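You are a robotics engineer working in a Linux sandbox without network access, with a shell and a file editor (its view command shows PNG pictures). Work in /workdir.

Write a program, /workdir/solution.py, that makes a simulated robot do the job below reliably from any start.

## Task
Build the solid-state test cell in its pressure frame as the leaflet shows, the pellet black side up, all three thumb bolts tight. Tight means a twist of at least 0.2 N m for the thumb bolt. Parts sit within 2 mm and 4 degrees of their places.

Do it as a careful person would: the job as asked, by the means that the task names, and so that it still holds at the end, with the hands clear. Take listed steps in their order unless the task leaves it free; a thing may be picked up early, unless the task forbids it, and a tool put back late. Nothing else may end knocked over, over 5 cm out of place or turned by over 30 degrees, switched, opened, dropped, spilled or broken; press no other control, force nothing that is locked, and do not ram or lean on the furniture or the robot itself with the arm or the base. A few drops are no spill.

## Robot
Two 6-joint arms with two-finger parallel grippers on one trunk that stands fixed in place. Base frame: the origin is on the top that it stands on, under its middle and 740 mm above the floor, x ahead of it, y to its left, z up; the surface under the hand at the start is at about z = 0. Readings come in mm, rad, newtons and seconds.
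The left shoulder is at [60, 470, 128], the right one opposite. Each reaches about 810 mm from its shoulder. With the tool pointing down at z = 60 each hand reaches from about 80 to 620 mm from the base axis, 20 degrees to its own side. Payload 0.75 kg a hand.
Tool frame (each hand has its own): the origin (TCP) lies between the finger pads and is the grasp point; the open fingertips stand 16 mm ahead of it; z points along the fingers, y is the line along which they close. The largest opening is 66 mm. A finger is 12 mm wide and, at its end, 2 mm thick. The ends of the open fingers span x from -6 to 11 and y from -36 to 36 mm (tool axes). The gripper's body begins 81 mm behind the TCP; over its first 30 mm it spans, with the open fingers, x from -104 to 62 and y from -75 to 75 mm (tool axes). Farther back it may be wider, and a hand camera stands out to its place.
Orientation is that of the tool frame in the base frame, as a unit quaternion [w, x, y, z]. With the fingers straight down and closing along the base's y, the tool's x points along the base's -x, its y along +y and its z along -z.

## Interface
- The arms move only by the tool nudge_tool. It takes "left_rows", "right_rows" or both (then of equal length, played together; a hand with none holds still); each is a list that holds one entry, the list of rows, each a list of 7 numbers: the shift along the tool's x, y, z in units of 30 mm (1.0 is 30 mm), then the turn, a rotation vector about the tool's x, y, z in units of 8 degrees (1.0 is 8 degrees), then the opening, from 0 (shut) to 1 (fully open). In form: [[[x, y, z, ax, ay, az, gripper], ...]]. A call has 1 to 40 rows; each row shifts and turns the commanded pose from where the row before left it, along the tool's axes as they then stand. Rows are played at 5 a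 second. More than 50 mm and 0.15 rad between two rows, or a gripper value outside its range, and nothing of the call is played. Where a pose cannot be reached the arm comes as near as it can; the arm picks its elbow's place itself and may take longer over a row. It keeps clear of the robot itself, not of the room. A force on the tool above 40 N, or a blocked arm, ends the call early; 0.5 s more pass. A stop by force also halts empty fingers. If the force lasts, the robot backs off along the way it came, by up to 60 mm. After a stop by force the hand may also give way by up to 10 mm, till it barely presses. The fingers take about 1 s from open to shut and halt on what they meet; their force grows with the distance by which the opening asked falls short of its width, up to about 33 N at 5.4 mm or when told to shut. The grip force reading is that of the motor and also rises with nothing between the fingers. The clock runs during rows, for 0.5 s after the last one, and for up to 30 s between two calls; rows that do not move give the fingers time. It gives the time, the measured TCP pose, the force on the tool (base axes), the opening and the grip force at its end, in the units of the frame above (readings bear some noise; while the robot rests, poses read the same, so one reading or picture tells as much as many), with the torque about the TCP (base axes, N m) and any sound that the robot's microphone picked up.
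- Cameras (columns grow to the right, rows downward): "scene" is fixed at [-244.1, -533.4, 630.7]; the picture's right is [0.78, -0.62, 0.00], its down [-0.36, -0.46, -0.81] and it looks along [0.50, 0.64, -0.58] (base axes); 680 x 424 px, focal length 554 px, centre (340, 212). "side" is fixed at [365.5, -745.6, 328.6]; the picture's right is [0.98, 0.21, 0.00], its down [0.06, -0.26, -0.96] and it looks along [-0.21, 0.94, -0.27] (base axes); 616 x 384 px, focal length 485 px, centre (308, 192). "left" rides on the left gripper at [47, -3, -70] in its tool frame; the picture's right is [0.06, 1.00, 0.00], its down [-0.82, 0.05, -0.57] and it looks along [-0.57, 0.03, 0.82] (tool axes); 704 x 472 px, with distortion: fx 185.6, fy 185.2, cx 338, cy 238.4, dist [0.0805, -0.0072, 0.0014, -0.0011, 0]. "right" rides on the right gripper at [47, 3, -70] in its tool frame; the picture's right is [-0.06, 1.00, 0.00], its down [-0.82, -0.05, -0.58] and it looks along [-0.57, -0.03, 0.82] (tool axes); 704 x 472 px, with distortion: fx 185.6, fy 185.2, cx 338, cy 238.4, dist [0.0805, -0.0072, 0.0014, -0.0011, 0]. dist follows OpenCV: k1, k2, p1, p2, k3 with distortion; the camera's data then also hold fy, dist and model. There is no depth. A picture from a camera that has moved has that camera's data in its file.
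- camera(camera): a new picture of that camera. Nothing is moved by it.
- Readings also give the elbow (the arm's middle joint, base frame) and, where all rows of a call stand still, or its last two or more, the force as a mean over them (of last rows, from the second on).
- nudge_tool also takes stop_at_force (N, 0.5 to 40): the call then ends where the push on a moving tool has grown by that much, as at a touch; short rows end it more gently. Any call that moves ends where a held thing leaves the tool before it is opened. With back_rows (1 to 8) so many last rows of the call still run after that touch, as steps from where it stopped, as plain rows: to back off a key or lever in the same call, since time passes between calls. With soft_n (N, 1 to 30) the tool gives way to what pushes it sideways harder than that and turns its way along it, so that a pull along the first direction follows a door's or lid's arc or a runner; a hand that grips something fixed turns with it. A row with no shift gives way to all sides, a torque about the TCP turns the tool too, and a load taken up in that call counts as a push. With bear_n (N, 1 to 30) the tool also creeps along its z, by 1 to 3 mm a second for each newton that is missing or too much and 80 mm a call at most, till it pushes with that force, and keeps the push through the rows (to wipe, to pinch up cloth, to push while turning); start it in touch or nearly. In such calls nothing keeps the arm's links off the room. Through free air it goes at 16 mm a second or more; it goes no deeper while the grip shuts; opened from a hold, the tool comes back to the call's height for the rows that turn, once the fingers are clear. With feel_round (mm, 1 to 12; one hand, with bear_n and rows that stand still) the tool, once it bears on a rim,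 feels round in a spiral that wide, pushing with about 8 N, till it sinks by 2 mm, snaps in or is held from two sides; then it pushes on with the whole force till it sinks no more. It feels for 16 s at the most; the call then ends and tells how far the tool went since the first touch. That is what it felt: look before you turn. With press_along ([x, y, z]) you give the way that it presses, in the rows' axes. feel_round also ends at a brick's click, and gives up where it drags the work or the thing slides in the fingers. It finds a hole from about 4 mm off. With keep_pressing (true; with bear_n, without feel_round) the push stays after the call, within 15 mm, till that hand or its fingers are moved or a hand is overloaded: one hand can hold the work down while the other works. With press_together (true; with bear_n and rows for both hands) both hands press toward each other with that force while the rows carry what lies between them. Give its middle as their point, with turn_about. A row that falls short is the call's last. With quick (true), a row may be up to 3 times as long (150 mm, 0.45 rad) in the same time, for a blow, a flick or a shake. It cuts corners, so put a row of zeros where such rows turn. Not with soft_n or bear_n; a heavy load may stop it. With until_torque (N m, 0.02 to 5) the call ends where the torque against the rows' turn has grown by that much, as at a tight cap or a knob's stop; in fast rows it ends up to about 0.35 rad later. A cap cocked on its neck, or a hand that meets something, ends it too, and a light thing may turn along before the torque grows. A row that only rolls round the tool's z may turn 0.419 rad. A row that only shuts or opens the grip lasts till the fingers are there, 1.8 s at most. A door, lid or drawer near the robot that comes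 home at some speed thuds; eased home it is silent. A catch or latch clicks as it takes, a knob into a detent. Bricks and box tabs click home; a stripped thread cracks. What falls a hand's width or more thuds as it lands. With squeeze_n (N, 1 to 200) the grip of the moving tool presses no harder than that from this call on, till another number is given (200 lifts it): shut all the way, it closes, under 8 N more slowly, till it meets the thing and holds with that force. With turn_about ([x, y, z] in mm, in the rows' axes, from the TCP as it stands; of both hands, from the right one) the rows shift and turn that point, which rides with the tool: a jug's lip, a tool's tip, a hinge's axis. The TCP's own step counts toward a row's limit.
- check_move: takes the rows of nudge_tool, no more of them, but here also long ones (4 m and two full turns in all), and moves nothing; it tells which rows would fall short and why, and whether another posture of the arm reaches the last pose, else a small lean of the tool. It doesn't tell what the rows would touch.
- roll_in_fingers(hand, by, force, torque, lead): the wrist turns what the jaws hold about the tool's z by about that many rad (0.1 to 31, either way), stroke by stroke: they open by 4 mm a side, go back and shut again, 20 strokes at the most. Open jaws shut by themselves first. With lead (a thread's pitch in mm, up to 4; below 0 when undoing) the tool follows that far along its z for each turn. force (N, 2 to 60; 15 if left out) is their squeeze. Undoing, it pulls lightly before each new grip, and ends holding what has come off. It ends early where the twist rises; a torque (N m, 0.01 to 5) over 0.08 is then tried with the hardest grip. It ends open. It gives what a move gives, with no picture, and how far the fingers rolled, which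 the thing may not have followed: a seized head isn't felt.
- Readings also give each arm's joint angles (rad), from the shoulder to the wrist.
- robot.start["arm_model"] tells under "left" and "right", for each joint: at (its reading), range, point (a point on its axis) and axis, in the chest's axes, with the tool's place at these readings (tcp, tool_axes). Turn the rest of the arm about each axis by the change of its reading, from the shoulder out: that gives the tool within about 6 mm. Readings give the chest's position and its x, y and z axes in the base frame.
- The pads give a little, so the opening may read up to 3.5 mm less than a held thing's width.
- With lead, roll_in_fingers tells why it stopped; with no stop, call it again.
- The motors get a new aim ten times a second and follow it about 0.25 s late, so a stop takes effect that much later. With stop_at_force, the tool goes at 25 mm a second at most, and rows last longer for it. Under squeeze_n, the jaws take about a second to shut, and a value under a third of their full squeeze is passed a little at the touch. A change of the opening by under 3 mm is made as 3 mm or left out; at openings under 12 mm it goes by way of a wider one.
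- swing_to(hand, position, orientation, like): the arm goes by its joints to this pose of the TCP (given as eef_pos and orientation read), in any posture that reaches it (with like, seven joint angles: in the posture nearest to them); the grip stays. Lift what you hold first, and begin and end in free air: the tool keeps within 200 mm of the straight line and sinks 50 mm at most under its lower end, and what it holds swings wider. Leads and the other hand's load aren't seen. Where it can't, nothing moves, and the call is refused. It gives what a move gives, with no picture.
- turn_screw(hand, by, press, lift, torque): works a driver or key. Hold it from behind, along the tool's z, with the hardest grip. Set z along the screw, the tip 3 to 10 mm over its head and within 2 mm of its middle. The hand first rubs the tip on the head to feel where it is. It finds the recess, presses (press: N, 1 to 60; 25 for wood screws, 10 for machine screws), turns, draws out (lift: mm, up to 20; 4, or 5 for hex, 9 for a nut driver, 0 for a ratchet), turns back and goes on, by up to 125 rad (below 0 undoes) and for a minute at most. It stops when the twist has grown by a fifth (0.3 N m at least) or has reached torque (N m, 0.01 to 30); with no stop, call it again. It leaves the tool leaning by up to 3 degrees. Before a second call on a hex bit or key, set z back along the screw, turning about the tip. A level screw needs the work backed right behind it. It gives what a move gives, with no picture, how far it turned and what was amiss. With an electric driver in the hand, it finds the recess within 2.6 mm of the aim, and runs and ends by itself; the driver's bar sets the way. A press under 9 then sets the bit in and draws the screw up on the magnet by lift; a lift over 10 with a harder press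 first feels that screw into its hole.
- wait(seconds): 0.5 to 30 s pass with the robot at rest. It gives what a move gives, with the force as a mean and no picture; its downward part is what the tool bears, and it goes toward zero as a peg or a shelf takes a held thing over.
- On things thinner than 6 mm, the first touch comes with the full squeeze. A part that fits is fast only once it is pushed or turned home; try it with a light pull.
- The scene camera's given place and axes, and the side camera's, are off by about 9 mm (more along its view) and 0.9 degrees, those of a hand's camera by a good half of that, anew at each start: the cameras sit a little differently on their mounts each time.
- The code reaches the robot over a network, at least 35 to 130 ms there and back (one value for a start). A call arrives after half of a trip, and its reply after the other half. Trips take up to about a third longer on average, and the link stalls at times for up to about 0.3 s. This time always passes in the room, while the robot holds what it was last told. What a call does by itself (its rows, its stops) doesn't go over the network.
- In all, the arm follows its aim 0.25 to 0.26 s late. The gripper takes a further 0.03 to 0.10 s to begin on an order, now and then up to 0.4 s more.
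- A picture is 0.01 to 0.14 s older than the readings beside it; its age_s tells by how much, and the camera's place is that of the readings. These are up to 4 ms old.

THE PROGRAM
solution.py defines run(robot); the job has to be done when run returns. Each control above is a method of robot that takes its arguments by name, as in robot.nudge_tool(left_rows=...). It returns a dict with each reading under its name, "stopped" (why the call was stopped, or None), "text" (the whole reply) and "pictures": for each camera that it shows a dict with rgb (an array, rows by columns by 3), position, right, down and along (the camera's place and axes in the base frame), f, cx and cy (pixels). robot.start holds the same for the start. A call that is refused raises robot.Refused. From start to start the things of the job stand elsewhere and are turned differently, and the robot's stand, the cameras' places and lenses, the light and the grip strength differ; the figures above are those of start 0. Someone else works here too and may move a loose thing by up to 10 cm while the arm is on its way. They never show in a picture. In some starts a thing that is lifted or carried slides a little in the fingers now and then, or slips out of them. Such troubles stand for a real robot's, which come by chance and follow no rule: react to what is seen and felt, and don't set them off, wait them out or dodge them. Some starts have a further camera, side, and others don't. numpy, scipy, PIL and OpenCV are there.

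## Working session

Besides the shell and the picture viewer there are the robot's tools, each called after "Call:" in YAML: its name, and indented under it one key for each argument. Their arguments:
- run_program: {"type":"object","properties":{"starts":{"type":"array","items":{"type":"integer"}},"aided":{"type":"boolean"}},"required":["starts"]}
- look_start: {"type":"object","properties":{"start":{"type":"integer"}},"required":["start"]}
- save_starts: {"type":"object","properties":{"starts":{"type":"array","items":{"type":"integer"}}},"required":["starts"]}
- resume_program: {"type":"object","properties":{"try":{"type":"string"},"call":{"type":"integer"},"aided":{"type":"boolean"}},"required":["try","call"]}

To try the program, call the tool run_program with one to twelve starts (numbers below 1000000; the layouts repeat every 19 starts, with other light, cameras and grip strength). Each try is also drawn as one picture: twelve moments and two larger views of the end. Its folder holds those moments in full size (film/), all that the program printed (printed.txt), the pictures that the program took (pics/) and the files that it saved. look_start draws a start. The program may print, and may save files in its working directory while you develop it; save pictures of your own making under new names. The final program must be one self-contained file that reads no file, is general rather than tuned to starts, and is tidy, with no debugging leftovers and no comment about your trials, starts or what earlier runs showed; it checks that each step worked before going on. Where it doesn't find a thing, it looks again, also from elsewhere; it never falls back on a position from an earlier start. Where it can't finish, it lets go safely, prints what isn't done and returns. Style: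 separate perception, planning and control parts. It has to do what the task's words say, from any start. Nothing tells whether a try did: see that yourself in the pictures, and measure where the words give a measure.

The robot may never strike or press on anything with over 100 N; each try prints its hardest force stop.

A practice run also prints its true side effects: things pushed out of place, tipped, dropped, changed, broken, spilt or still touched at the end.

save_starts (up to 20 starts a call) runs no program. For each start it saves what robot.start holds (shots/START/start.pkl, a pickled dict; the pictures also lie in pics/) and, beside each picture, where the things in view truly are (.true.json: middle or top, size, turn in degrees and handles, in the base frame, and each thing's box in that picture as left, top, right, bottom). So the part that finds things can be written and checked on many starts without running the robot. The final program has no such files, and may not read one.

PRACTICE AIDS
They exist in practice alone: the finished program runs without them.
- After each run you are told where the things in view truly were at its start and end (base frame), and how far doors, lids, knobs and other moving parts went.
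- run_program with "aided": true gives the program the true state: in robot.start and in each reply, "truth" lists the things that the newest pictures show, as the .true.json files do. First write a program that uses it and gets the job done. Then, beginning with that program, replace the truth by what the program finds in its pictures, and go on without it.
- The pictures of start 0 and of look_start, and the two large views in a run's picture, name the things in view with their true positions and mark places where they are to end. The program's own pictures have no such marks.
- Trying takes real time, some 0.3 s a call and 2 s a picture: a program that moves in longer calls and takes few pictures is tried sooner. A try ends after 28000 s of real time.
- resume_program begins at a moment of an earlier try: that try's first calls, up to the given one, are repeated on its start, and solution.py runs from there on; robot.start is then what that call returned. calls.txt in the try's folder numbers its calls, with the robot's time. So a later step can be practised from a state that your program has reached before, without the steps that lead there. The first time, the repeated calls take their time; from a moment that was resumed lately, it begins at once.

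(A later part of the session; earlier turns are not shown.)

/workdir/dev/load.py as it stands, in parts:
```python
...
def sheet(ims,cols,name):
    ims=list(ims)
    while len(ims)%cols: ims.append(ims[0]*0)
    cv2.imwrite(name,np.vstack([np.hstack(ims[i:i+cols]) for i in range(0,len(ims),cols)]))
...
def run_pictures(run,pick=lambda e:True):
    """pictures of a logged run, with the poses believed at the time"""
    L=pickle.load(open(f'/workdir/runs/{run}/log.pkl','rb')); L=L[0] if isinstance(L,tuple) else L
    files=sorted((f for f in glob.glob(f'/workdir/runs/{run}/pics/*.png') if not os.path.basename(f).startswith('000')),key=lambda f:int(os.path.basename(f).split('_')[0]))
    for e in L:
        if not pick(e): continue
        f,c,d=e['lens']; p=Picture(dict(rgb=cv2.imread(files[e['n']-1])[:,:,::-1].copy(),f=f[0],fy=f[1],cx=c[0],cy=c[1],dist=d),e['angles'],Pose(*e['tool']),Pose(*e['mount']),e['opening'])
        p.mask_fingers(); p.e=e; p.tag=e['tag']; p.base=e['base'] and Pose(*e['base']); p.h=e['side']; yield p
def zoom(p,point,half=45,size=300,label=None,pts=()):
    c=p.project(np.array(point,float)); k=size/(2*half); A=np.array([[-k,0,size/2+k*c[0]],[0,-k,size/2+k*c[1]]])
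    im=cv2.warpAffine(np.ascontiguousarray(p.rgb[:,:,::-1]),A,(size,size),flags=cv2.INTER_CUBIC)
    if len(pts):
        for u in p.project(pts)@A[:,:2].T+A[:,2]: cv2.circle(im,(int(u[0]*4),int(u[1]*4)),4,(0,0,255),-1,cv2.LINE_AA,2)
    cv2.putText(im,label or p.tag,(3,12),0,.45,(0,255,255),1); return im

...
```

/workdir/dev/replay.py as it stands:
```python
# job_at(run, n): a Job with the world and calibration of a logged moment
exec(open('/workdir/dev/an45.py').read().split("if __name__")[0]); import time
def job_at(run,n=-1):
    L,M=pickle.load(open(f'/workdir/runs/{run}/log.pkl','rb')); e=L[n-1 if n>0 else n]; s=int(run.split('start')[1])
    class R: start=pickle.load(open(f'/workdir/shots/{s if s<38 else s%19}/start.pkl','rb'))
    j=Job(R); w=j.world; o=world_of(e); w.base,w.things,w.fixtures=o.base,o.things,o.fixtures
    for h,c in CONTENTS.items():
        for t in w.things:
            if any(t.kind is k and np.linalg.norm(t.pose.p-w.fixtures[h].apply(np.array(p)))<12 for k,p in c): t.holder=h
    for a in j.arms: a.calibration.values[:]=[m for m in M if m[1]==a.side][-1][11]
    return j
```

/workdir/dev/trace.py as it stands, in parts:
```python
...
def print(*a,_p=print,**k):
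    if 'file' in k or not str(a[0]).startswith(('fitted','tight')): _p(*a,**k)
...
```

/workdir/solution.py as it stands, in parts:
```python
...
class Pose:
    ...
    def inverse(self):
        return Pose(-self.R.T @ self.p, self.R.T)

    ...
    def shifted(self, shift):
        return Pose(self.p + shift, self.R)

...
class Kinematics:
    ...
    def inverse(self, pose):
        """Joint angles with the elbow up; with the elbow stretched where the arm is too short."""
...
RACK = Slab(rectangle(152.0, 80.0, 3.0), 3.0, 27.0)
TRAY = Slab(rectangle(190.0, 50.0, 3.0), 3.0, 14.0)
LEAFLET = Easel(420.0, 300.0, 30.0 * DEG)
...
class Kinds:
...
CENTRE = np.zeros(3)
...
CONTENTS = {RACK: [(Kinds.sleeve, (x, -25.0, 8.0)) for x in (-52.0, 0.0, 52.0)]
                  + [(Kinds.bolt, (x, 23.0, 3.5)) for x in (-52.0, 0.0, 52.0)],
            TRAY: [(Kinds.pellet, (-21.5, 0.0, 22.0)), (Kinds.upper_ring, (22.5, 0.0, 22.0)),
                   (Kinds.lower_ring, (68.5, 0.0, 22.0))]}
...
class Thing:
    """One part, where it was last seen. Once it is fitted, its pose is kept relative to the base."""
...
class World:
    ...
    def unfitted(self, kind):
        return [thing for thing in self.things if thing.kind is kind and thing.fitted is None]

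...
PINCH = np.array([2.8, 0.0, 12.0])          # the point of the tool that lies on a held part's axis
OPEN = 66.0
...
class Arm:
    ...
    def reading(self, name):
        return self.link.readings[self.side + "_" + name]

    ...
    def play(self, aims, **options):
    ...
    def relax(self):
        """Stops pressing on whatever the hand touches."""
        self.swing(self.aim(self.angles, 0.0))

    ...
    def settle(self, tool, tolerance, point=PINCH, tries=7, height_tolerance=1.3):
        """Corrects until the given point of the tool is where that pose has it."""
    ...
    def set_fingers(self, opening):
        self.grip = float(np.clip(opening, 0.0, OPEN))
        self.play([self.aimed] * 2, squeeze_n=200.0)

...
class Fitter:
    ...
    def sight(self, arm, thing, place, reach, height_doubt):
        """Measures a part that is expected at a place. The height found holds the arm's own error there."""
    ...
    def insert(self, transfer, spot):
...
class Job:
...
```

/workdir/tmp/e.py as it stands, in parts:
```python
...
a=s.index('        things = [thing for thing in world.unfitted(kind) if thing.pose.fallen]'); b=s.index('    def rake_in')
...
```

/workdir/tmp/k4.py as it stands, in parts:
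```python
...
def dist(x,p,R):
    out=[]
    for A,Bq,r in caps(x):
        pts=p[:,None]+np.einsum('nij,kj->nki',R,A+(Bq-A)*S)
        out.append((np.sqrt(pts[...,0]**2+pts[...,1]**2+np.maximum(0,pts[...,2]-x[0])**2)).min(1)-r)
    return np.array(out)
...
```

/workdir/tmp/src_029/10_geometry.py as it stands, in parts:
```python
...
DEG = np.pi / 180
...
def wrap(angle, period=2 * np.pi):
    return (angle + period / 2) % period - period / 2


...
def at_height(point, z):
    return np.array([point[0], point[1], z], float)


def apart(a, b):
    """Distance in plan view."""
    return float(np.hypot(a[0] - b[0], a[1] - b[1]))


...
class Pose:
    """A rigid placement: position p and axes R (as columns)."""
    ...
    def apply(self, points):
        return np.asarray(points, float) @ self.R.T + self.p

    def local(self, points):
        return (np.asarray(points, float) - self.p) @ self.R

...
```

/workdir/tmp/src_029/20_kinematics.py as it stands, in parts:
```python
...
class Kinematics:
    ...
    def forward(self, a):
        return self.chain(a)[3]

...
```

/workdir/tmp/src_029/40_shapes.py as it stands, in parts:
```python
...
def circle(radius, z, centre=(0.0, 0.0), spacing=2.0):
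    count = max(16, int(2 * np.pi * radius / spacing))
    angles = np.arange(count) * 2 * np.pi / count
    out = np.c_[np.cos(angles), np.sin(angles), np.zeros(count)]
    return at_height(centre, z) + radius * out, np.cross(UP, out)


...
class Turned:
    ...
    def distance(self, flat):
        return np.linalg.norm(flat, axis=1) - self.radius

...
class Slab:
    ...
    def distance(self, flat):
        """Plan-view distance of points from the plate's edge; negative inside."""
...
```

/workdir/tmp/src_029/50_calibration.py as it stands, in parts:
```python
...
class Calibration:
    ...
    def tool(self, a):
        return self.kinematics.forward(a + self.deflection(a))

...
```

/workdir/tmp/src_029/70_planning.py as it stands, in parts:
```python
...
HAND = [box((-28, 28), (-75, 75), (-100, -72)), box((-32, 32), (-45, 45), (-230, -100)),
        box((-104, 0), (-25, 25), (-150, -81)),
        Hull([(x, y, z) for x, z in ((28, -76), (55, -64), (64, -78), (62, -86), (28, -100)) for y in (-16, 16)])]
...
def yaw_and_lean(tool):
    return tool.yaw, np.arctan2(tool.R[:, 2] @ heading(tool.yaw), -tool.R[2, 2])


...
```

```bash
cd /workdir; cat > tmp/k5.py <<'E'
exec(open('/workdir/dev/replay.py').read())
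j=job_at('029_start125'); A={a.side:a for a in j.arms}; k=A['right'].kinematics
B,F=pickle.load(open('/workdir/tmp/bound.pkl','rb'))
def column(sh,prof): return np.vstack([circle(r,z,sh,10.0)[0] for z,r in prof])
def gap(tool,cl):
    loc=tool.local(cl); return min(h.distance(loc) for h in HAND)
PROF=[(z,98.0 if z<120 else 101.0) for z in range(40,153,16)]
CL={s:column(A[s].kinematics.shoulder,PROF) for s in A}
if __name__=='__main__':
  g=[];info=[]
  for b in B:
    t=Pose(b[0],b[1]); wr=t.p-k.hand*t.R[:,2]
    if apart(wr,k.shoulder)>135: g.append(gap(t,CL['right'])); y,l=yaw_and_lean(t); info.append((t.p[2],l/DEG,wrap(y-np.arctan2(*(wr-k.shoulder)[1::-1]))/DEG,np.arctan2(*(wr-k.shoulder)[1::-1])/DEG))
  g=np.array(g); info=np.array(info); print(len(g),np.percentile(g,[0,5,25,50,75,90,95,99,100]))
  for lo,hi in((-90,-10),(-10,10),(10,30),(30,45),(45,60),(60,100)):
    m=(info[:,1]>=lo)&(info[:,1]<hi)&(info[:,0]<90)
    if m.any(): print('lean',lo,hi,m.sum(),np.percentile(g[m],[0,25,50,75,95,100]))
  for f in sorted(glob.glob('runs/02[5-9]_start*/log.pkl')):
    L,M=pickle.load(open(f,'rb')); best=(99,)
    for m in M:
        kk=A[m[1]].kinematics; t=kk.forward(m[3])
        if apart(t.p-120*t.R[:,2],kk.shoulder)<230 and t.p[2]<170:
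            v=gap(t,CL[m[1]])
            if v<best[0]: best=(v,m[1],m[6],m[7],t.p[2],yaw_and_lean(t)[1]/DEG)
    s=int(f.split('start')[1].split('/')[0])
    if best[0]<25: print(f[5:-8],'layout',s%19,[round(x,1) if isinstance(x,float) else x for x in best])
E
python3 tmp/k5.py
```

```text
448 [-24.92 -13.45  -5.04   1.22   9.49  14.09  16.19  27.68  36.16]
lean -90 -10 67 [-24.92  -5.81  -1.98   4.02   8.76  14.6 ]
lean -10 10 61 [-23.9   -8.95  -4.72   0.22   5.3   10.68]
lean 10 30 61 [-20.93  -4.68  -1.14   2.38  10.95  14.15]
lean 30 45 61 [-13.55  -1.23   6.86   9.59  14.12  16.37]
lean 45 60 87 [-12.89  -0.31   8.52  11.68  15.73  18.7 ]
lean 60 100 48 [-13.49   0.92  11.09  14.34  18.43  19.62]
025_start60 layout 3 [23.7, 'right', 1276.1, None, np.float64(72.1), np.float64(-7.3)]
025_start68 layout 11 [16.4, 'right', 831.7, None, np.float64(96.6), np.float64(-3.2)]
025_start69 layout 12 [21.7, 'left', 213.2, 'white cup', np.float64(19.2), np.float64(59.0)]
025_start72 layout 15 [5.3, 'left', 606.1, None, np.float64(67.1), np.float64(-2.7)]
025_start74 layout 17 [6.5, 'left', 374.1, None, np.float64(31.6), np.float64(-13.0)]
026_start9 layout 9 [11.8, 'right', 302.9, 'spacer sleeve', np.float64(104.7), np.float64(38.5)]
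027_start76 layout 0 [9.5, 'left', 351.7, None, np.float64(68.9), np.float64(39.6)]
027_start77 layout 1 [9.1, 'right', 940.4, 'pressure plate', np.float64(33.2), np.float64(34.5)]
027_start80 layout 4 [10.9, 'right', 1147.0, 'pressure plate', np.float64(51.4), np.float64(53.4)]
027_start85 layout 9 [6.5, 'right', 1163.1, None, np.float64(67.8), np.float64(45.1)]
027_start88 layout 12 [8.8, 'left', 396.6, None, np.float64(33.0), np.float64(-19.6)]
027_start93 layout 17 [7.4, 'left', 522.1, None, np.float64(66.0), np.float64(-12.7)]
028_start105 layout 10 [6.9, 'right', 879.8, None, np.float64(69.0), np.float64(0.8)]
028_start106 layout 11 [2.3, 'right', 960.6, None, np.float64(83.4), np.float64(53.8)]
028_start107 layout 12 [9.2, 'left', 399.9, None, np.float64(33.7), np.float64(-19.1)]
028_start110 layout 15 [4.5, 'left', 605.6, None, np.float64(67.7), np.float64(-2.6)]
028_start112 layout 17 [6.9, 'left', 377.5, None, np.float64(65.1), np.float64(-12.6)]
028_start79 layout 3 [22.4, 'right', 922.7, None, np.float64(73.2), np.float64(11.2)]
028_start82 layout 6 [1.5, 'left', 640.1, None, np.float64(67.5), np.float64(2.0)]
028_start84 layout 8 [24.2, 'left', 251.4, 'steel piston', np.float64(60.6), np.float64(31.7)]
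029_start101 layout 6 [3.9, 'left', 580.2, None, np.float64(68.0), np.float64(-2.2)]
029_start104 layout 9 [14.9, 'right', 339.2, 'white cup', np.float64(37.2), np.float64(58.0)]
029_start124 layout 10 [6.5, 'right', 838.5, None, np.float64(69.2), np.float64(2.7)]
029_start125 layout 11 [2.2, 'right', 995.4, None, np.float64(49.9), np.float64(53.6)]
029_start126 layout 12 [10.1, 'left', 394.6, None, np.float64(68.3), np.float64(-19.6)]
029_start129 layout 15 [4.4, 'left', 648.8, None, np.float64(66.9), np.float64(-2.3)]
029_start131 layout 17 [6.7, 'left', 349.6, None, np.float64(65.8), np.float64(-12.6)]
029_start95 layout 0 [8.1, 'left', 356.5, None, np.float64(68.7), np.float64(39.4)]
029_start99 layout 4 [11.2, 'right', 1084.6, 'pressure plate', np.float64(50.9), np.float64(53.3)]
```

```bash
cd /workdir; cat > tmp/k6.py <<'E'
exec(open('/workdir/tmp/k5.py').read().split("if __name__")[0])
R=[]
for b in B:
    t=Pose(b[0],b[1]); wr=t.p-k.hand*t.R[:,2]
    if apart(wr,k.shoulder)>135:
        y,l=yaw_and_lean(t); be=np.arctan2(*(wr-k.shoulder)[1::-1]); loc=t.local(CL['right']); ds=[h.distance(loc) for h in HAND]
        R.append((t.p[2],l/DEG,wrap(y-be)/DEG,be/DEG,min(ds),np.argmin(ds),wr[2],apart(wr,k.shoulder)))
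R=np.array(R); m=(R[:,1]>28)&(R[:,0]<100)
print(np.unique(np.round(R[m,0],-1)),np.unique(np.round(R[m,1])))
np.set_printoptions(precision=0,threshold=100000)
Q=R[m]; Q=Q[np.lexsort((Q[:,3],np.round(Q[:,2]/15),np.round(Q[:,0]/20),np.round(Q[:,1]/5)))]
Q=Q[(Q[:,1]>45)&(Q[:,1]<60)]
for q in Q: print(' '.join('%5.0f'%v for v in q))
E
python3 tmp/k6.py
```

```text
[ 20.  30.  40.  50.  60.  70.  80.  90. 100.] [29. 31. 32. 33. 36. 37. 38. 39. 40. 41. 42. 43. 44. 45. 46. 47. 48. 49. 50. 51. 52. 53. 54. 55. 56. 57. 58. 59. 60. 61. 62. 63. 64. 65. 66. 67. 69. 70.]
   25    47  -117    74    16     0   162   215
   23    47   -87   -50     4     0   160   155
   28    45    76    74    -6     1   169   143
   25    46    93   -48    12     0   164   178
   16    47    87    66     9     0   153   162
   28    46   117    10    15     0   167   215
   49    47  -117    74     1     0   186   198
   35    46  -114    74    15     0   175   208
   44    47  -127    74     3     0   181   221
   39    46  -122    74     7     0   178   215
   37    46   -87    74     3     0   177   156
   41    46   -82    74    -3     1   181   143
   31    47   -77    74    -9     1   168   138
   34    47    82    69     2     1   171   150
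   45    47    86    74     5     0   182   153
   37    46   103   -17     8     0   177   186
   31    46   113    74    12     0   171   204
   35    47   131    74     4     0   171   226
   68    47   131    74    -5     0   204   216
   77    47  -127    74    -2     0   214   214
   84    46   117    10   -13     0   224   166
   80    46   113    74   -12     0   220   178
   17    52  -120   -12    18     0   139   222
   25    48   -93   -56     6     0   158   168
   29    51   -86    28     9     0   155   156
   26    49    96    74    10     0   158   180
   25    52    96    74    12     0   147   178
   27    48   106    74    11     0   160   192
   21    49   123    33    13     0   152   222
   17    49   117    35    14     0   148   210
   26    49   123    74    12     0   157   222
   41    52  -128    74     4     0   163   222
   40    49  -135    74    10     0   172   239
   37    48  -102    74    14     0   170   191
   40    50  -102    74    11     0   168   186
   34    48  -111    74    15     0   168   204
   43    52   -95    74    10     0   167   173
   44    51    82    74    -6     1   171   141
   42    50   113    28    12     0   171   204
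   37    48   132    34     5     0   171   228
   67    52  -128    74     1     0   189   220
   51    52  -120   -12    16     0   173   221
   52    50  -102    74    -2     0   180   168
   58    48   -93   -56    -7     0   191   144
   51    51   -86    28    -3     1   177   143
   62    49   117    35   -10     0   193   186
   80    48  -111    74   -12     0   215   160
   77    49   123    33   -11     0   207   196
   97    49  -135    74    -5     0   229   216
   93    48   132    34   -12     0   226   197
   16    55  -122    74    19     0   132   226
   25    57  -104    65    14     0   133   192
   17    54  -100    74    12     0   135   186
   24    56  -102    74    15     0   137   191
   23    55   -87    24     9     0   139   156
   20    53   -89    65    11     0   141   166
   25    54   -78    72   -13     1   141   136
   21    56   102    18    11     0   134   186
   28    54   121    74    14     0   146   221
   22    57   121    74    16     0   129   221
   18    57   131    74     9     0   127   234
   41    57  -128    74     7     0   149   228
   37    54  -114    74    16     0   155   210
   48    55  -122    74    12     0   164   221
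   36    57  -103   -53     6     0   146   179
   40    55  -106   -26    12     0   156   192
   44    56   -83    17    -0     1   155   147
   42    55    95    74    11     0   158   174
   49    56   102    18     6     0   162   178
   30    56    99    74    12     0   143   180
   49    54   121    74     9     0   167   216
   42    56   117    74    11     0   155   210
   64    54  -114    74    -1     0   182   192
   52    57  -103   -53     5     0   161   178
   57    55   -87    24    -9     1   173   137
   62    56    99    74    -1     0   174   156
   62    57   121    74     9     0   169   216
   74    56  -102    74    -8     0   187   155
   76    56   117    74    -3     0   189   195
   80    57   131    74     0     0   189   226
   26    59  -101   -25     6     0   130   174
   23    59    92    74     9     0   127   162
   25    58   123    74    16     0   130   226
   48    59  -101   -25     5     0   153   173
   33    58   -94    74    11     0   139   173
   44    60    92    33    -2     1   145   144
   33    58    90    54     9     0   140   156
   41    58   106    74    11     0   147   192
   85    58   123    74    -2     0   189   208
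```

```bash
cd /workdir; cat > tmp/k7.py <<'E'
exec(open('/workdir/tmp/k5.py').read().split("if __name__")[0])
T=[]
for b in B:
    t=Pose(b[0],b[1]); wr=t.p-k.hand*t.R[:,2]
    if apart(wr,k.shoulder)>140 and t.p[2]<130 and -40*DEG<yaw_and_lean(t)[1]<72*DEG: T.append(t)
print(len(T))
P=np.array([t.p for t in T])-at_height(k.shoulder,0); RR=np.array([t.R for t in T])
lean=np.array([yaw_and_lean(t)[1] for t in T])/DEG
def edges(c):
    c=np.array(c); s=np.linspace(0,1,9)[:,None,None,None]
    return np.unique((c[:,None]*s+c[None]*(1-s)).reshape(-1,3).round(1),axis=0)
PT=[edges(h.corners) for h in HAND]
def sd(x,pts):
    w=P[:,None]+np.einsum('nij,kj->nki',RR,pts); r=np.hypot(w[...,0],w[...,1]); z=w[...,2]
    a=r-(x[0]-x[2]); b=z-(x[1]-x[2])
    return (np.hypot(np.maximum(a,0),np.maximum(b,0))+np.minimum(np.maximum(a,b),0)-x[2]).min(1)
def all_(x): return np.array([sd(x,p)-x[3+i] for i,p in enumerate(PT)])
for x0 in ([112,150,30,0,0,0,0],[112,180,80,0,0,0,0]):
    r=least_squares(lambda x:np.r_[all_(x).min(0),x[3:]*0.1,x[3]*10],np.array(x0,float),loss='soft_l1',f_scale=2,max_nfev=40); x=r.x; d=all_(x); w=d.argmin(0); print(x)
    for i in range(4):
        if (w==i).any(): print(i,(w==i).sum(),np.percentile(d.min(0)[w==i],[0,5,25,50,75,95,100]))
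    for lo,hi in((-40,-10),(-10,10),(10,30),(30,45),(45,60),(60,100)):
        m=(lean>=lo)&(lean<hi); print('lean',lo,hi,m.sum(),np.percentile(d.min(0)[m],[0,25,50,75,95,100]))
E
python3 tmp/k7.py
```

```text
417
[ 102.48  147.73 -133.74   -0.      5.39  -27.54   -8.78]
0 365 [-39.06 -18.85  -7.48  -0.32   8.8   14.92  34.88]
1 27 [-12.25 -10.87  -6.77  -0.15   5.56  11.96  24.4 ]
2 13 [-18.59 -14.36  -9.52  -0.53  11.23  27.81  29.6 ]
3 12 [-8.33 -8.07 -3.02 -0.22  3.17 10.61 12.61]
lean -40 -10 70 [-18.85  -5.97  -0.88   7.45  25.78  34.88]
lean -10 10 67 [-19.98  -9.55  -4.17   1.2   24.32  27.62]
lean 10 30 65 [-16.97  -7.38  -0.95   7.96  16.58  31.71]
lean 30 45 66 [-18.84  -6.01   2.71   6.77  11.75  14.89]
lean 45 60 93 [-29.67  -4.47   2.8    9.18  13.94  15.52]
lean 60 100 56 [-39.06 -12.22   6.42  11.06  15.24  16.95]
[138.39 511.81 632.12   0.    -0.    -7.89   5.2 ]
0 360 [-35.78 -22.8   -4.78  -0.14   4.37  13.78  28.23]
2 36 [-39.01 -29.18 -15.56   0.38  10.57  18.26  19.37]
3 21 [-14.15 -12.23  -4.77   0.22   5.68   9.71  34.9 ]
lean -40 -10 70 [-25.66  -2.78   3.86   9.75  18.04  34.9 ]
lean -10 10 67 [-39.01  -6.04  -1.26   2.76   8.25  14.63]
lean 10 30 65 [-17.55  -3.26   1.98   9.83  18.34  28.23]
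lean 30 45 66 [-23.24  -3.28   1.74   4.94  16.92  26.41]
lean 45 60 93 [-35.78  -4.35  -0.3    3.01   8.71  14.63]
lean 60 100 56 [-33.26 -15.46  -3.99   0.31   3.85   7.47]
```

```bash
cd /workdir; grep -n -B6 -A6 'robot.s body' runs/029_start125/notes.txt | cut -c1-330 | head -40; grep -n 'TAKE\|RECOVER\|SET DOWN' runs/029_start125/notes.txt | cut -c1-150 | tail -24; grep -n "" runs/029_start104/calls.txt | awk '$0 ~ /5[56][0-9]\.[0-9]/' | cut -c1-150 | tail -12
```

```text
106: 545 TAKE pellet left -4 [202.25, 161.17, 22.0] 0
123: 604 TAKE upper seal ring left -4 [202.83, 116.89, 22.0] 0
141: 654 TAKE brass piston left 12 [105.83, 138.91, 0.0] 0
161: 723 TAKE black cap left -20 [89.73, 46.6, 0.0] 0
177: 774 TAKE spacer sleeve right 0 [144.65, -271.95, 8.0] 0
190: 831 TAKE spacer sleeve right -12 [163.96, -223.65, 8.0] 0
203: 877 TAKE spacer sleeve right 0 [125.36, -320.42, 8.0] 0
216: 924 TAKE pressure plate right 54 [-33.44, -313.12, 0.0] 0
217: 933 RECOVER the right arm was stopped: out of reach
218: 939 TAKE pressure plate right 54 [-33.44, -313.12, 0.0] 0
219: 943 RECOVER the right arm was stopped: out of reach
220: 948 TAKE pressure plate right 54 [-33.44, -313.12, 0.0] 0
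221: 951 RECOVER the right arm was stopped: out of reach
222: 957 TAKE pressure plate right 54 [-33.44, -313.12, 0.0] 0
223: 964 RECOVER the right arm was stopped: out of reach
224: 969 TAKE pressure plate right 54 [-33.44, -313.12, 0.0] 0
225: 976 RECOVER the right arm was stopped: out of reach
226: 982 TAKE pressure plate right 54 [-33.44, -313.12, 0.0] 0
228: 993 RECOVER the right arm was stopped: out of reach
229: 999 TAKE pressure plate right 54 [-31.48, -313.52, 0.0] 0
230:1010 RECOVER the right arm was stopped: out of reach
231:1015 TAKE pressure plate right 54 [-31.48, -313.52, 0.0] 0
232:1025 RECOVER the right arm was stopped: out of reach
233:1031 TAKE pressure plate right 54 [-31.48, -313.52, 0.0] 0
406:406 556.8 s swing_to
407:407 557.6 s swing_to
408:408 558.4 s swing_to
409:409 559.1 s swing_to
410:410 559.9 s swing_to
411:411 561.2 s swing_to
412:412 561.9 s swing_to
413:413 562.7 s swing_to
414:414 563.9 s nudge_tool
415:415 565.7 s nudge_tool
416:416 566.5 s swing_to
417:417 567.8 s nudge_tool
```

```bash
cd /workdir; for r in runs/02[789]_start*; do awk -v r=${r#runs/} '/TAKE/{ring=($0~/seal ring/); if(ring){k=$3; n=0; fl=""}} ring&&/floor/{fl=$3} ring&&/STOP.*left the tool/{n++} ring&&/  hold /{printf "%s:%s fl%s st%d z%s o%s F%s | ", r,substr(k,1,1),fl,n,$5,$6,$7; ring=0} ring&&/RECOVER/{printf "%s:%s fl%s st%d FAIL | ", r,substr(k,1,1),fl,n; ring=0} END{print ""}' $r/notes.txt | sed 's/02._start//g'; done | cut -c1-260
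```

```text
76:l fl0.0 st0 z17.3] o21.8 F2.8 | 76:u fl0.11 st0 z17.64] o20.7 F30.3 | 
77:l fl0.53 st0 z19.05] o21.6 F2.3 | 77:u fl0.05 st0 FAIL | 77:u fl0.27 st0 z18.44] o20.9 F30.3 | 
80:l fl-0.46 st0 z13.96] o21.4 F1.7 | 80:u fl0.17 st0 FAIL | 80:u fl0.21 st0 FAIL | 80:u fl-0.21 st0 z17.54] o20.8 F30.1 | 
81:l fl0.81 st0 z16.1] o21.6 F0.8 | 81:u fl0.62 st0 z17.06] o22.0 F0.6 | 
83:l fl0.33 st1 FAIL | 83:l fl0.36 st1 FAIL | 83:l fl0.18 st0 z17.76] o21.4 F2.8 | 83:u fl0.51 st0 z17.7] o20.7 F29.8 | 
85:l fl-1.73 st0 z16.03] o21.8 F2.0 | 85:u fl-1.78 st0 FAIL | 85:u fl-1.93 st0 z18.38] o21.4 F1.9 | 
86:l fl-0.06 st0 z17.35] o21.8 F1.8 | 86:u fl0.33 st0 z17.1] o22.0 F2.0 | 
87:l fl-0.22 st0 z17.05] o21.6 F1.8 | 
88:l fl0.32 st0 z17.11] o21.7 F2.4 | 88:u fl0.1 st0 z15.86] o21.7 F2.3 | 
89:l fl0.98 st0 FAIL | 89:l fl1.17 st1 FAIL | 89:l fl1.54 st0 z15.03] o21.8 F2.2 | 89:u fl1.45 st0 z16.47] o21.8 F1.9 | 
91:l fl0.18 st0 z15.11] o21.7 F0.1 | 
93:l fl1.2 st0 z17.76] o21.6 F1.8 | 
105:l fl0.18 st0 z14.93] o21.6 F3.1 | 105:u fl-0.03 st0 z17.0] o21.6 F3.5 | 
106:l fl0.07 st1 FAIL | 106:l fl-0.07 st0 z15.82] o21.7 F2.3 | 106:u fl0.53 st1 FAIL | 106:u fl0.54 st0 z16.47] o21.7 F3.6 | 
107:l fl0.39 st0 z15.55] o21.6 F3.1 | 107:u fl0.47 st0 z17.52] o21.6 F2.9 | 
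110:l fl0.15 st1 FAIL | 110:l fl-0.23 st0 z15.24] o21.6 F3.3 | 110:u fl-0.22 st0 z17.56] o21.6 F2.1 | 
112:l fl2.19 st1 FAIL | 112:l fl2.34 st0 z15.84] o21.7 F3.0 | 112:u fl2.16 st1 FAIL | 112:u fl1.89 st0 z17.44] o21.5 F2.3 | 
78:l fl0.95 st1 FAIL | 78:l fl0.78 st0 z15.45] o21.6 F2.4 | 78:u fl1.41 st0 z17.61] o21.8 F2.9 | 
79:l fl1.45 st0 z15.76] o21.8 F2.4 | 79:u fl1.66 st0 z17.12] o21.8 F2.4 | 
82:l fl0.11 st0 z15.04] o21.5 F2.5 | 82:u fl0.32 st1 FAIL | 82:u fl0.12 st1 FAIL | 82:u fl0.38 st0 z16.4] o21.8 F3.2 | 
84:l fl-1.02 st1 FAIL | 84:l fl-1.17 st1 FAIL | 84:l fl-1.07 st1 FAIL | 84:l fl-1.28 st1 FAIL | 84:l fl-0.99 st1 FAIL | 84:l fl-0.95 st0 z14.91] o21.8 F3.7 | 84:u fl-1.43 st0 z16.22] o21.4 F2.9 | 
90:l fl0.56 st0 z16.36] o21.7 F2.3 | 90:u fl0.68 st1 FAIL | 90:u fl0.98 st0 z16.84] o21.7 F3.0 | 
92:l fl-0.01 st1 FAIL | 92:l fl-0.08 st0 z15.23] o21.7 F2.9 | 92:u fl-0.34 st1 FAIL | 92:u fl-0.28 st0 z17.09] o21.7 F2.9 | 
94:l fl-1.45 st0 z15.35] o21.7 F2.7 | 94:u fl-1.25 st1 FAIL | 94:u fl-1.32 st1 FAIL | 94:u fl-1.67 st0 z16.35] o21.7 F2.4 | 
101:l fl0.17 st1 z15.55] o21.6 F3.6 | 101:u fl0.01 st0 z16.63] o21.6 F2.7 | 
103:l fl-1.22 st1 z14.67] o21.6 F3.0 | 103:u fl-1.12 st1 z17.24] o21.6 F2.0 | 
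104:l fl-1.04 st0 z16.08] o21.8 F2.7 | 104:l fl st0 FAIL | 104:l fl st0 FAIL | 104:l fl st0 FAIL | 
111:l fl0.03 st1 z15.78] o21.6 F3.3 | 111:u fl-0.17 st1 z16.88] o21.6 F2.4 | 
124:l fl0.23 st0 z16.38] o21.7 F1.5 | 124:u fl0.01 st0 z17.01] o21.7 F2.7 | 
125:l fl-0.59 st0 z15.72] o21.8 F2.9 | 125:u fl0.55 st0 z17.11] o21.6 F2.0 | 
126:l fl0.21 st1 z16.27] o21.6 F2.1 | 126:u fl0.15 st0 z16.89] o21.6 F2.1 | 
129:l fl-0.33 st0 z15.38] o21.8 F1.8 | 129:u fl-0.2 st0 z17.35] o21.4 F2.5 | 
131:l fl1.78 st0 z15.55] o21.8 F3.9 | 131:u fl1.85 st0 z16.87] o21.4 F3.2 | 
95:l fl-0.12 st1 z15.37] o21.8 F3.7 | 95:u fl0.14 st4 z16.82] o21.8 F3.2 | 
98:l fl0.98 st6 FAIL | 98:l fl1.34 st6 FAIL | 98:l fl1.3 st2 z17.05] o21.6 F3.3 | 98:l fl st0 FAIL | 98:l fl st0 FAIL | 98:l fl-6.2 st0 z15.19] o21.6 F3.5 | 
99:l fl0.11 st1 z14.95] o21.6 F1.7 | 99:u fl-0.1 st0 z17.46] o21.6 F2.5 | 
```

```bash
cd /workdir; grep -n -A14 'TAKE lower seal' runs/029_start98/notes.txt | cut -c1-140 | head -24; python3 - <<'E'
import pickle
L,M=pickle.load(open('/workdir/runs/029_start98/log.pkl','rb'))
print([(e['n'],round(e['t']),e['opening']) for e in L if e['tag'].startswith('sight') and 'lower' in e['step']])
E
grep -n "" runs/029_start98/calls.txt | awk '$2>322 && $2<345' | cut -c1-200 | head -30
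```

```text
42: 271 TAKE lower seal ring left 0 [357.47, 151.43, 22.0] 0
43- 276   loose #49 [1.18, -0.71, 0.22] 0.96 65 [-0.34, 0.81, 0.47]
44- 286   floor 0.98 6.5
45- 288   loose #50 [-0.13, 0.69, 0.4] 0.88 65 
46- 291 STOP stopped in row 3 (left hand): the held thing left the tool; the commanded pose is now the measured one
47- 297 STOP stopped in row 4 (left hand): the held thing left the tool; the commanded pose is now the measured one
48- 302 STOP stopped in row 4 (left hand): the held thing left the tool; the commanded pose is now the measured one
49- 308 STOP stopped in row 4 (left hand): the held thing left the tool; the commanded pose is now the measured one
50- 311 STOP stopped in row 4 (left hand): the held thing left the tool; the commanded pose is now the measured one
51- 314 STOP stopped in row 4 (left hand): the held thing left the tool; the commanded pose is now the measured one
52- 315   loose #51 [-1.14, 0.21, 0.19] 0.91 52 
53- 315 RECOVER the lower seal ring is not where it was
54- 335   search 98 14.0 0.99 [368.09, 219.24, 0.0]
55- 335 found lower seal ring [356.14, 151.5, 22.0] tilt 0.02 yaw -99.36 middle [356.14, 151.5, 24.0] near [357.39, 151.61, 22.0]
56: 335 TAKE lower seal ring left 0 [356.14, 151.5, 22.0] 0
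57- 342   loose #55 [1.01, -0.24, 0.2] 0.94 65 [-0.42, 0.89, 0.53]
58- 352   floor 1.34 10.6
59- 354   loose #56 [-0.03, 0.43, 0.21] 0.9 65 
60- 359 STOP stopped in row 5 (left hand): the held thing left the tool; the commanded pose is now the measured one
61- 363 STOP stopped in row 6 (left hand): the held thing left the tool; the commanded pose is now the measured one
62- 371 STOP stopped in row 6 (left hand): the held thing left the tool; the commanded pose is now the measured one
63- 376 STOP stopped in row 6 (left hand): the held thing left the tool; the commanded pose is now the measured one
64- 380 STOP stopped in row 5 (left hand): the held thing left the tool; the commanded pose is now the measured one
65- 392 STOP stopped in row 5 (left hand): the held thing left the tool; the commanded pose is now the measured one
[(49, 276, 65.9), (50, 289, 37.9), (51, 316, 20.8), (55, 342, 65.8), (56, 355, 37.8), (57, 393, 20.8), (61, 416, 65.8), (62, 433, 37.8), (63, 452, 21.6), (108, 786, 66.0), (144, 999, 66.0), (180, 1220, 65.6), (181, 1234, 37.6), (182, 1237, 21.6)]
230:230 322.9 s nudge_tool
231:231 326.2 s nudge_tool
232:232 327.0 s swing_to
233:233 327.1 s camera
234:234 330.4 s nudge_tool
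235:235 331.3 s swing_to
236:236 331.4 s camera
237:237 334.7 s nudge_tool
238:238 335.5 s swing_to
239:239 335.6 s camera
240:240 341.2 s nudge_tool
241:241 342.0 s swing_to
242:242 342.1 s camera
243:243 343.6 s nudge_tool
```

```bash
cd /workdir; cat > tmp/r5.py <<'E'
exec(open('/workdir/dev/replay.py').read())
A=[]
for run,ns in [('029_start98',[50,51,56,57,62,63]),('029_start101',[48,49])]:
    for p in run_pictures(run,lambda e:e['n'] in ns):
        A.append(zoom(p,p.tool.apply([2.8,0,14]),42,440,'%s #%d %.1f'%(run[4:],p.e['n'],p.opening)))
sheet(A,4,'/workdir/tmp/z.png')
E
python3 tmp/r5.py
```

```text
(no output)
```

View /workdir/tmp/z.png

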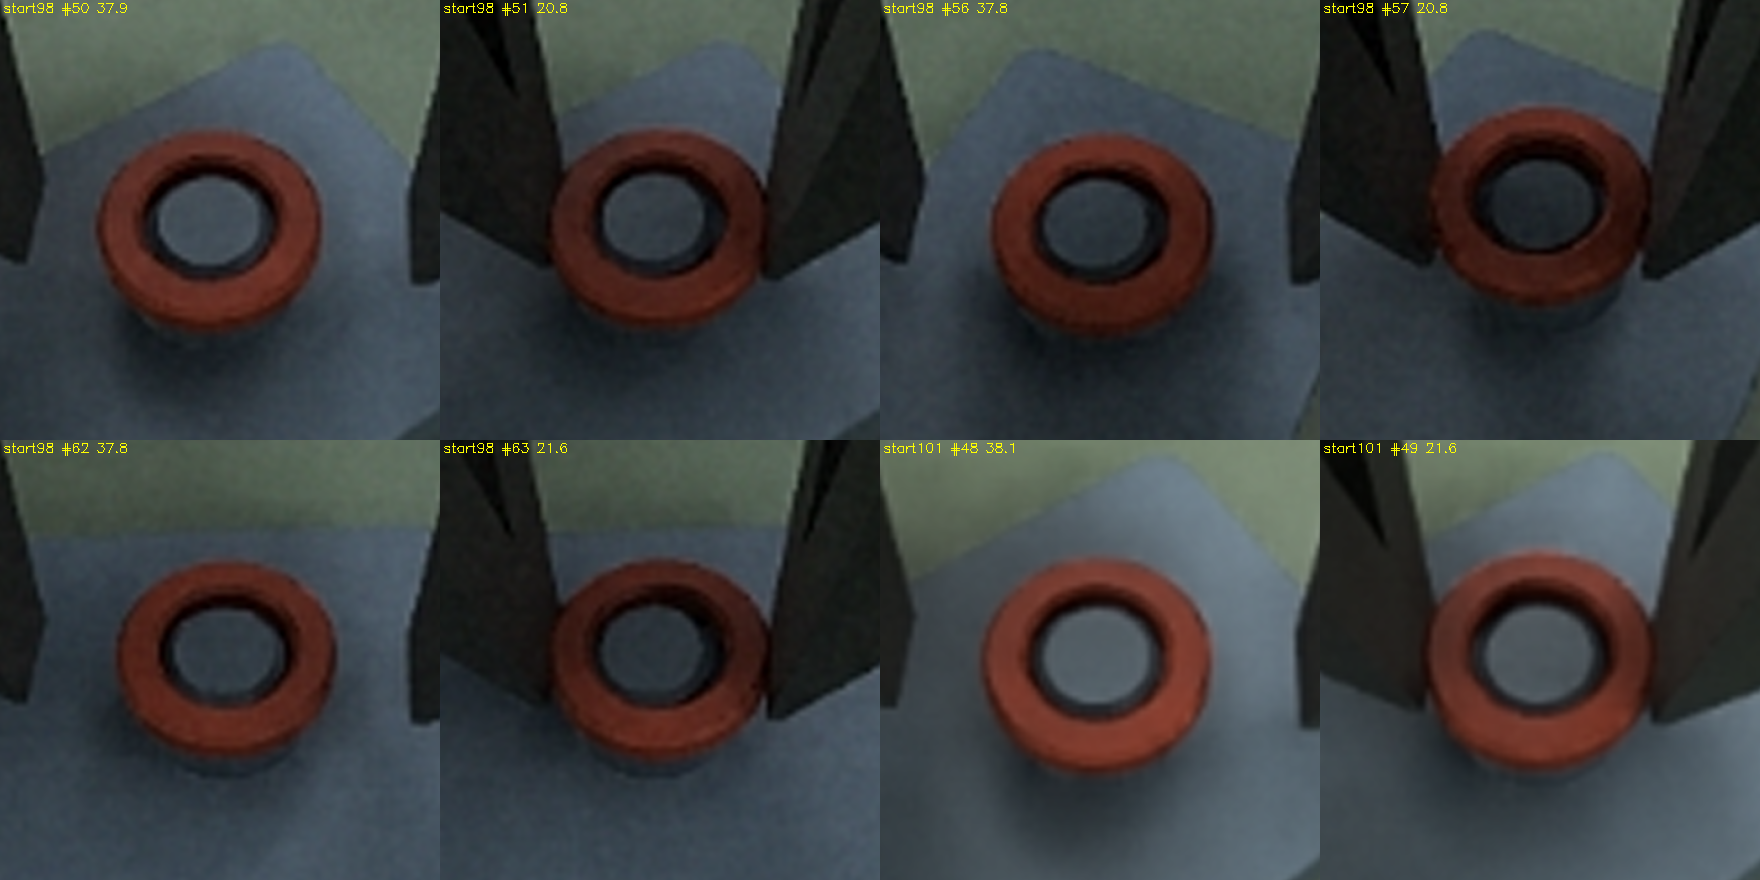

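```bash
cd /workdir; grep -n "" runs/029_start98/calls.txt | awk '$2>287 && $2<298' | cut -c1-100; cat > tmp/mkexp.py <<'E'
exec(open('/workdir/dev/replay.py').read())
L,M=pickle.load(open('/workdir/runs/029_start98/log.pkl','rb')); j=job_at('029_start98',50); k=j.arms[0].kinematics
ms=[m for m in M if 286<m[6]<291.5]; print([(m[0],m[1],m[6]) for m in ms]); aim=[m for m in ms if m[0]=='swing'][-1][3]
pose=k.forward(aim); args=dict(hand='left',position=pose.p.tolist(),orientation=np.roll(Rotation.from_matrix(pose.R).as_quat(),1).tolist(),like=np.insert(aim*k.signs,2,0.0).tolist())
open('/workdir/solution.py','w').write('''
HOME=%r
def run(robot):
    def rows(vals,**k): return robot.nudge_tool(left_rows=[[[0,0,0,0,0,0,v/66] for v in vals]],**k)
    V={'direct':lambda:rows([20.9]*6,squeeze_n=200),
       'two':lambda:(rows([24.4]*3,squeeze_n=200),rows([20.9]*6,squeeze_n=200))[1],
       'd21.3':lambda:rows([21.3]*6,squeeze_n=200),
       'sq3':lambda:rows([20.9]*6,squeeze_n=3),
       'two21.2':lambda:(rows([24.6]*3,squeeze_n=200),rows([21.2]*6,squeeze_n=200))[1],
       'shut3':lambda:rows([0]*6,squeeze_n=3),
       'd20.3':lambda:rows([20.3]*6,squeeze_n=200)}
    out={n:[] for n in V}
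    for i in range(7):
        for n,f in V.items():
            r=f(); w=robot.wait(seconds=1.0)
            out[n].append('%%s%%.1f/%%.1f>%%.1f/%%.1f z%%.1f'%%('S ' if r['stopped'] else '',r['left_opening'],r['left_finger_force'],w['left_opening'],w['left_finger_force'],w['left_eef_pos'][2]))
            if r['stopped']: robot.swing_to(**HOME)
            rows([38]*3,squeeze_n=200); robot.swing_to(**HOME)
    for n in V: print(n,' | '.join(out[n]))
'''%args)
E
python3 tmp/mkexp.py
```

```text
195:195 287.8 s nudge_tool
196:196 288.6 s swing_to
197:197 288.7 s camera
198:198 289.6 s swing_to
199:199 290.4 s swing_to
200:200 291.9 s nudge_tool
201:201 292.8 s swing_to
202:202 294.0 s nudge_tool
203:203 294.8 s swing_to
204:204 295.6 s swing_to
205:205 297.1 s nudge_tool
206:206 297.9 s swing_to
[('swing', 'left', 286.6), ('play', 'left', 287.8), ('swing', 'left', 288.6), ('swing', 'left', 289.6), ('swing', 'left', 290.4)]
```

Call:
resume_program:
  try: "029_start98"
  call: 199

```text
start 98: the program ran to its end; ended at 616 s after 212 calls; force stops 0; side effects: none; picture: runs/032_start98/film.png
truly, at the start (base frame, mm): pressure frame base middle [225.0, 6.0, 11.0], turned 49.0 degrees; white insulator cup middle [320.0, 415.0, 7.0], turned -26.0 degrees; steel piston middle [211.0, 314.0, 19.0], turned -75.0 degrees; seal ring middle [363.0, 198.0, 24.0], turned -99.0 degrees; cell body middle [195.0, 160.0, 19.0], turned 62.0 degrees; steel jacket middle [362.0, 51.0, 12.0], turned -13.0 degrees; cell pellet middle [370.0, 242.0, 25.0], turned -99.0 degrees; seal ring middle [355.0, 153.0, 24.0], turned -99.0 degrees; brass piston middle [526.0, 305.0, 12.0], turned 107.0 degrees; black insulator cap middle [358.0, -66.0, 7.0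], turned -93.0 degrees; pressure plate middle [69.0, -268.0, 14.0], turned 82.0 degrees; spacer sleeve middle [272.0, -136.0, 54.0], turned -113.0 degrees; spacer sleeve middle [252.0, -184.0, 54.0], turned -113.0 degrees; spacer sleeve middle [231.0, -232.0, 54.0], turned -113.0 degrees; thumb bolt middle [315.0, -155.0, 63.0], turned -113.0 degrees; thumb bolt middle [296.0, -204.0, 63.0], turned -113.0 degrees
truly, at the end (base frame, mm): pressure frame base middle [225.0, 6.0, 11.0], turned 49.0 degrees; white insulator cup middle [225.0, 6.0, 24.0], turned -57.0 degrees; steel piston middle [225.0, 7.0, 46.0], turned -105.0 degrees; seal ring middle [367.0, 203.0, 24.0], turned -97.0 degrees; cell body middle [195.0, 160.0, 19.0], turned 62.0 degrees; steel jacket middle [362.0, 51.0, 12.0], turned -13.0 degrees; cell pellet middle [373.0, 247.0, 25.0], turned -98.0 degrees; seal ring middle [362.0, 158.0, 24.0], turned -107.0 degrees; brass piston middle [526.0, 305.0, 12.0], turned 107.0 degrees; black insulator cap middle [358.0, -66.0, 7.0], turned -93.0 degrees; pressure plate middle [69.0, -268.0, 14.0], turned 82.0 degrees; spacer sleeve middle [272.0, -136.0, 54.0], turned -113.0 degrees; spacer sleeve middle [252.0, -184.0, 54.0], turned -113.0 degrees; spacer sleeve middle [231.0, -232.0, 54.0], turned -113.0 degrees; thumb bolt middle [315.0, -155.0, 63.0], turned -113.0 degrees; thumb bolt middle [296.0, -204.0, 63.0], turned -113.0 degrees
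direct S 20.8/31.3>20.8/30.8 z37.0 | 21.2/0.1>21.2/0.0 z40.8 | 21.0/0.1>21.0/0.1 z41.5 | 21.0/0.0>21.0/0.0 z41.7 | 21.0/0.0>21.0/0.1 z42.0 | 21.0/0.1>21.0/0.0 z41.9 | 21.0/0.1>21.0/0.1 z42.0
two S 20.6/31.1>20.6/30.7 z37.7 | 21.2/0.0>21.2/0.1 z41.2 | 21.0/0.1>21.0/0.0 z41.6 | 21.0/0.1>21.0/0.0 z41.9 | 21.0/0.0>21.0/0.0 z41.8 | 21.0/0.1>21.0/0.1 z41.9 | 21.0/0.1>21.0/0.1 z41.8
d21.3 21.7/0.0>21.7/0.0 z38.2 | 21.2/0.1>21.2/0.1 z41.3 | 21.0/0.2>21.0/0.1 z41.6 | 21.0/0.1>21.0/0.0 z41.8 | 21.0/0.1>21.0/0.1 z42.0 | 21.0/0.0>21.0/0.0 z42.0 | 21.0/0.1>21.0/0.1 z41.9
sq3 21.8/0.1>21.8/0.0 z38.9 | 22.2/0.1>22.2/0.0 z41.3 | 22.0/0.0>22.0/0.0 z41.8 | 20.2/0.0>20.2/0.1 z42.0 | 22.0/0.1>22.0/0.0 z41.7 | 22.0/0.0>22.0/0.0 z41.9 | 22.0/0.0>22.0/0.1 z41.9
two21.2 21.5/2.7>21.5/1.8 z39.3 | 21.2/0.1>21.2/0.0 z41.2 | 21.0/0.2>21.0/0.1 z41.8 | 21.1/0.0>21.1/0.1 z41.9 | 21.0/0.0>21.0/0.1 z41.9 | 21.0/0.0>21.0/0.1 z41.7 | 21.0/0.1>21.0/0.1 z42.1
shut3 21.4/3.7>21.4/3.3 z39.7 | 0.0/13.5>0.0/13.6 z41.6 | 0.0/17.4>0.0/17.3 z41.9 | 0.0/16.5>0.0/16.3 z42.1 | 0.0/17.1>0.0/17.8 z41.9 | 0.0/17.2>0.0/17.8 z41.7 | 0.0/17.8>0.0/17.9 z41.6
d20.3 19.1/2.8>18.5/0.8 z40.9 | 20.0/0.2>20.0/0.1 z41.6 | 20.0/0.0>20.0/0.0 z42.2 | 20.0/0.0>20.0/0.0 z41.8 | 20.0/0.0>20.0/0.1 z42.1 | 20.0/0.0>20.0/0.0 z41.9 | 20.0/0.0>20.0/0.0 z41.7
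```

```bash
cd /workdir; cat dev/mk.sh; cat > dev/resume.py <<'E'
# resume.py RUN TIME > state.py : rebuilds the Job of a logged run at a moment, for resume_program
import pickle,sys,base64,numpy as np
run,t=sys.argv[1],float(sys.argv[2]); s=int(run.split('start')[1])
L,M=pickle.load(open(f'/workdir/runs/{run}/log.pkl','rb')); L=[e for e in L if e['t']<=t]; M=[m for m in M if m[6]<=t]
st=pickle.load(open(f'/workdir/shots/{s if s<38 else s%19}/start.pkl','rb'))
st={k:v for k,v in st.items() if k not in('pictures','text')}|{'pictures':{h:{k:v for k,v in st['pictures'][h].items() if k!='rgb'} for h in('left','right')}}
arms={h:dict(mount=[e for e in L if e['side']==h][-1]['mount'],move=[m for m in M if m[1]==h][-1]) for h in('left','right')}
print('STATE=%r'%base64.b64encode(pickle.dumps((st,arms,L[-1]))))
print('''
import base64,pickle
def resumed(robot):
    st,arms,e=pickle.loads(base64.b64decode(STATE)); K={k.name:k for k in vars(Kinds).values() if isinstance(k,Kind)}
    class R: start=st
    j=Job(R); w=j.world; link=j.arms[0].link; link.robot=robot; link.readings=robot.start; w.base=Pose(*e['base'])
    for n,p,Rm,f in e['things']:
        t=Thing(K[n],Pose(p,Rm)); t.fitted=w.base.inverse()@t.pose if f else None; t.bound_for=CENTRE if f else None; w.things.append(t)
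    for s,(p,Rm) in zip((RACK,TRAY,LEAFLET),e['fixtures']): w.fixtures[s]=Pose(p,Rm)
    for h,c in CONTENTS.items():
        for t in w.things:
            if any(t.kind is k and np.linalg.norm(t.pose.p-w.fixtures[h].apply(np.array(p)))<12 for k,p in c): t.holder=h
    for a in j.arms:
        m=arms[a.side]['move']; a.calibration.values=m[11].copy(); a.calibration.values[10:]=0; a.calibration.nominal_mount=Pose(*arms[a.side]['mount'])
        a.aimed,a.bias,a.grip=m[3],m[8],min(a.opening,OPEN)
    return j,e
''')
E
python3 dev/resume.py 029_start98 290.5 > tmp/state.py
cat > tmp/exp.py <<'E'
def run(robot):
    j,e=resumed(robot); arm=j.arms[0]; f=j.fitter
    ring=j.world.unfitted(Kinds.lower_ring)[0]; home=arm.tool; arm.grip=38.0
    def rows(v,n,sq):
        arm.grip=v
        try: arm.play([arm.aimed]*n,squeeze_n=sq); s=''
        except Trouble: arm.relax(); s='S'
        return '%s%.1f/%.1f'%(s,arm.opening,arm.reading('finger_force'))
    V={'A 20.9,shut3':lambda:[rows(20.9,6,200),rows(0,4,3)],
       'B shut3,shut3':lambda:[rows(0,6,3),rows(0,4,3)],
       'C 24.6,21.2':lambda:[rows(24.6,3,200),rows(21.2,6,200)][1:],
       'D 21.15':lambda:[rows(21.15,6,200)],
       'E 20.9,20.9':lambda:[rows(20.9,6,200),rows(20.9,4,200)],
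       'F 25,shut3':lambda:[rows(25,3,200),rows(0,6,3)][1:],
       'G shut2':lambda:[rows(0,7,2)]}
    out={n:[] for n in V}
    for i in range(8):
        dz=(0,-1.3)[i%2]
        for n,g in V.items():
            fit=f.sight(arm,ring,Pose(at_height(ring.pose.p,23.2)),3.0,0.3) if n[0] in 'AD' else fit
            goal=home.shifted(at_height(fit.pose.p-home.apply(PINCH),dz))
            arm.settle(goal,0.7,tries=10,height_tolerance=0.5)
            out[n].append('>'.join(g())+' z%.1f'%(arm.tool.p[2]-home.p[2])); arm.set_fingers(38.0)
    for n in V: print(n,':',' | '.join(out[n]))
E
cat tmp/state.py tmp/exp.py > tmp/exp_all.py; sh dev/mk.sh tmp/exp_all.py; python3 -m py_compile solution.py
```

```text
#!/bin/sh
cd /workdir; cat src/*.py "$@" > solution.py; python3 -m py_compile solution.py
```

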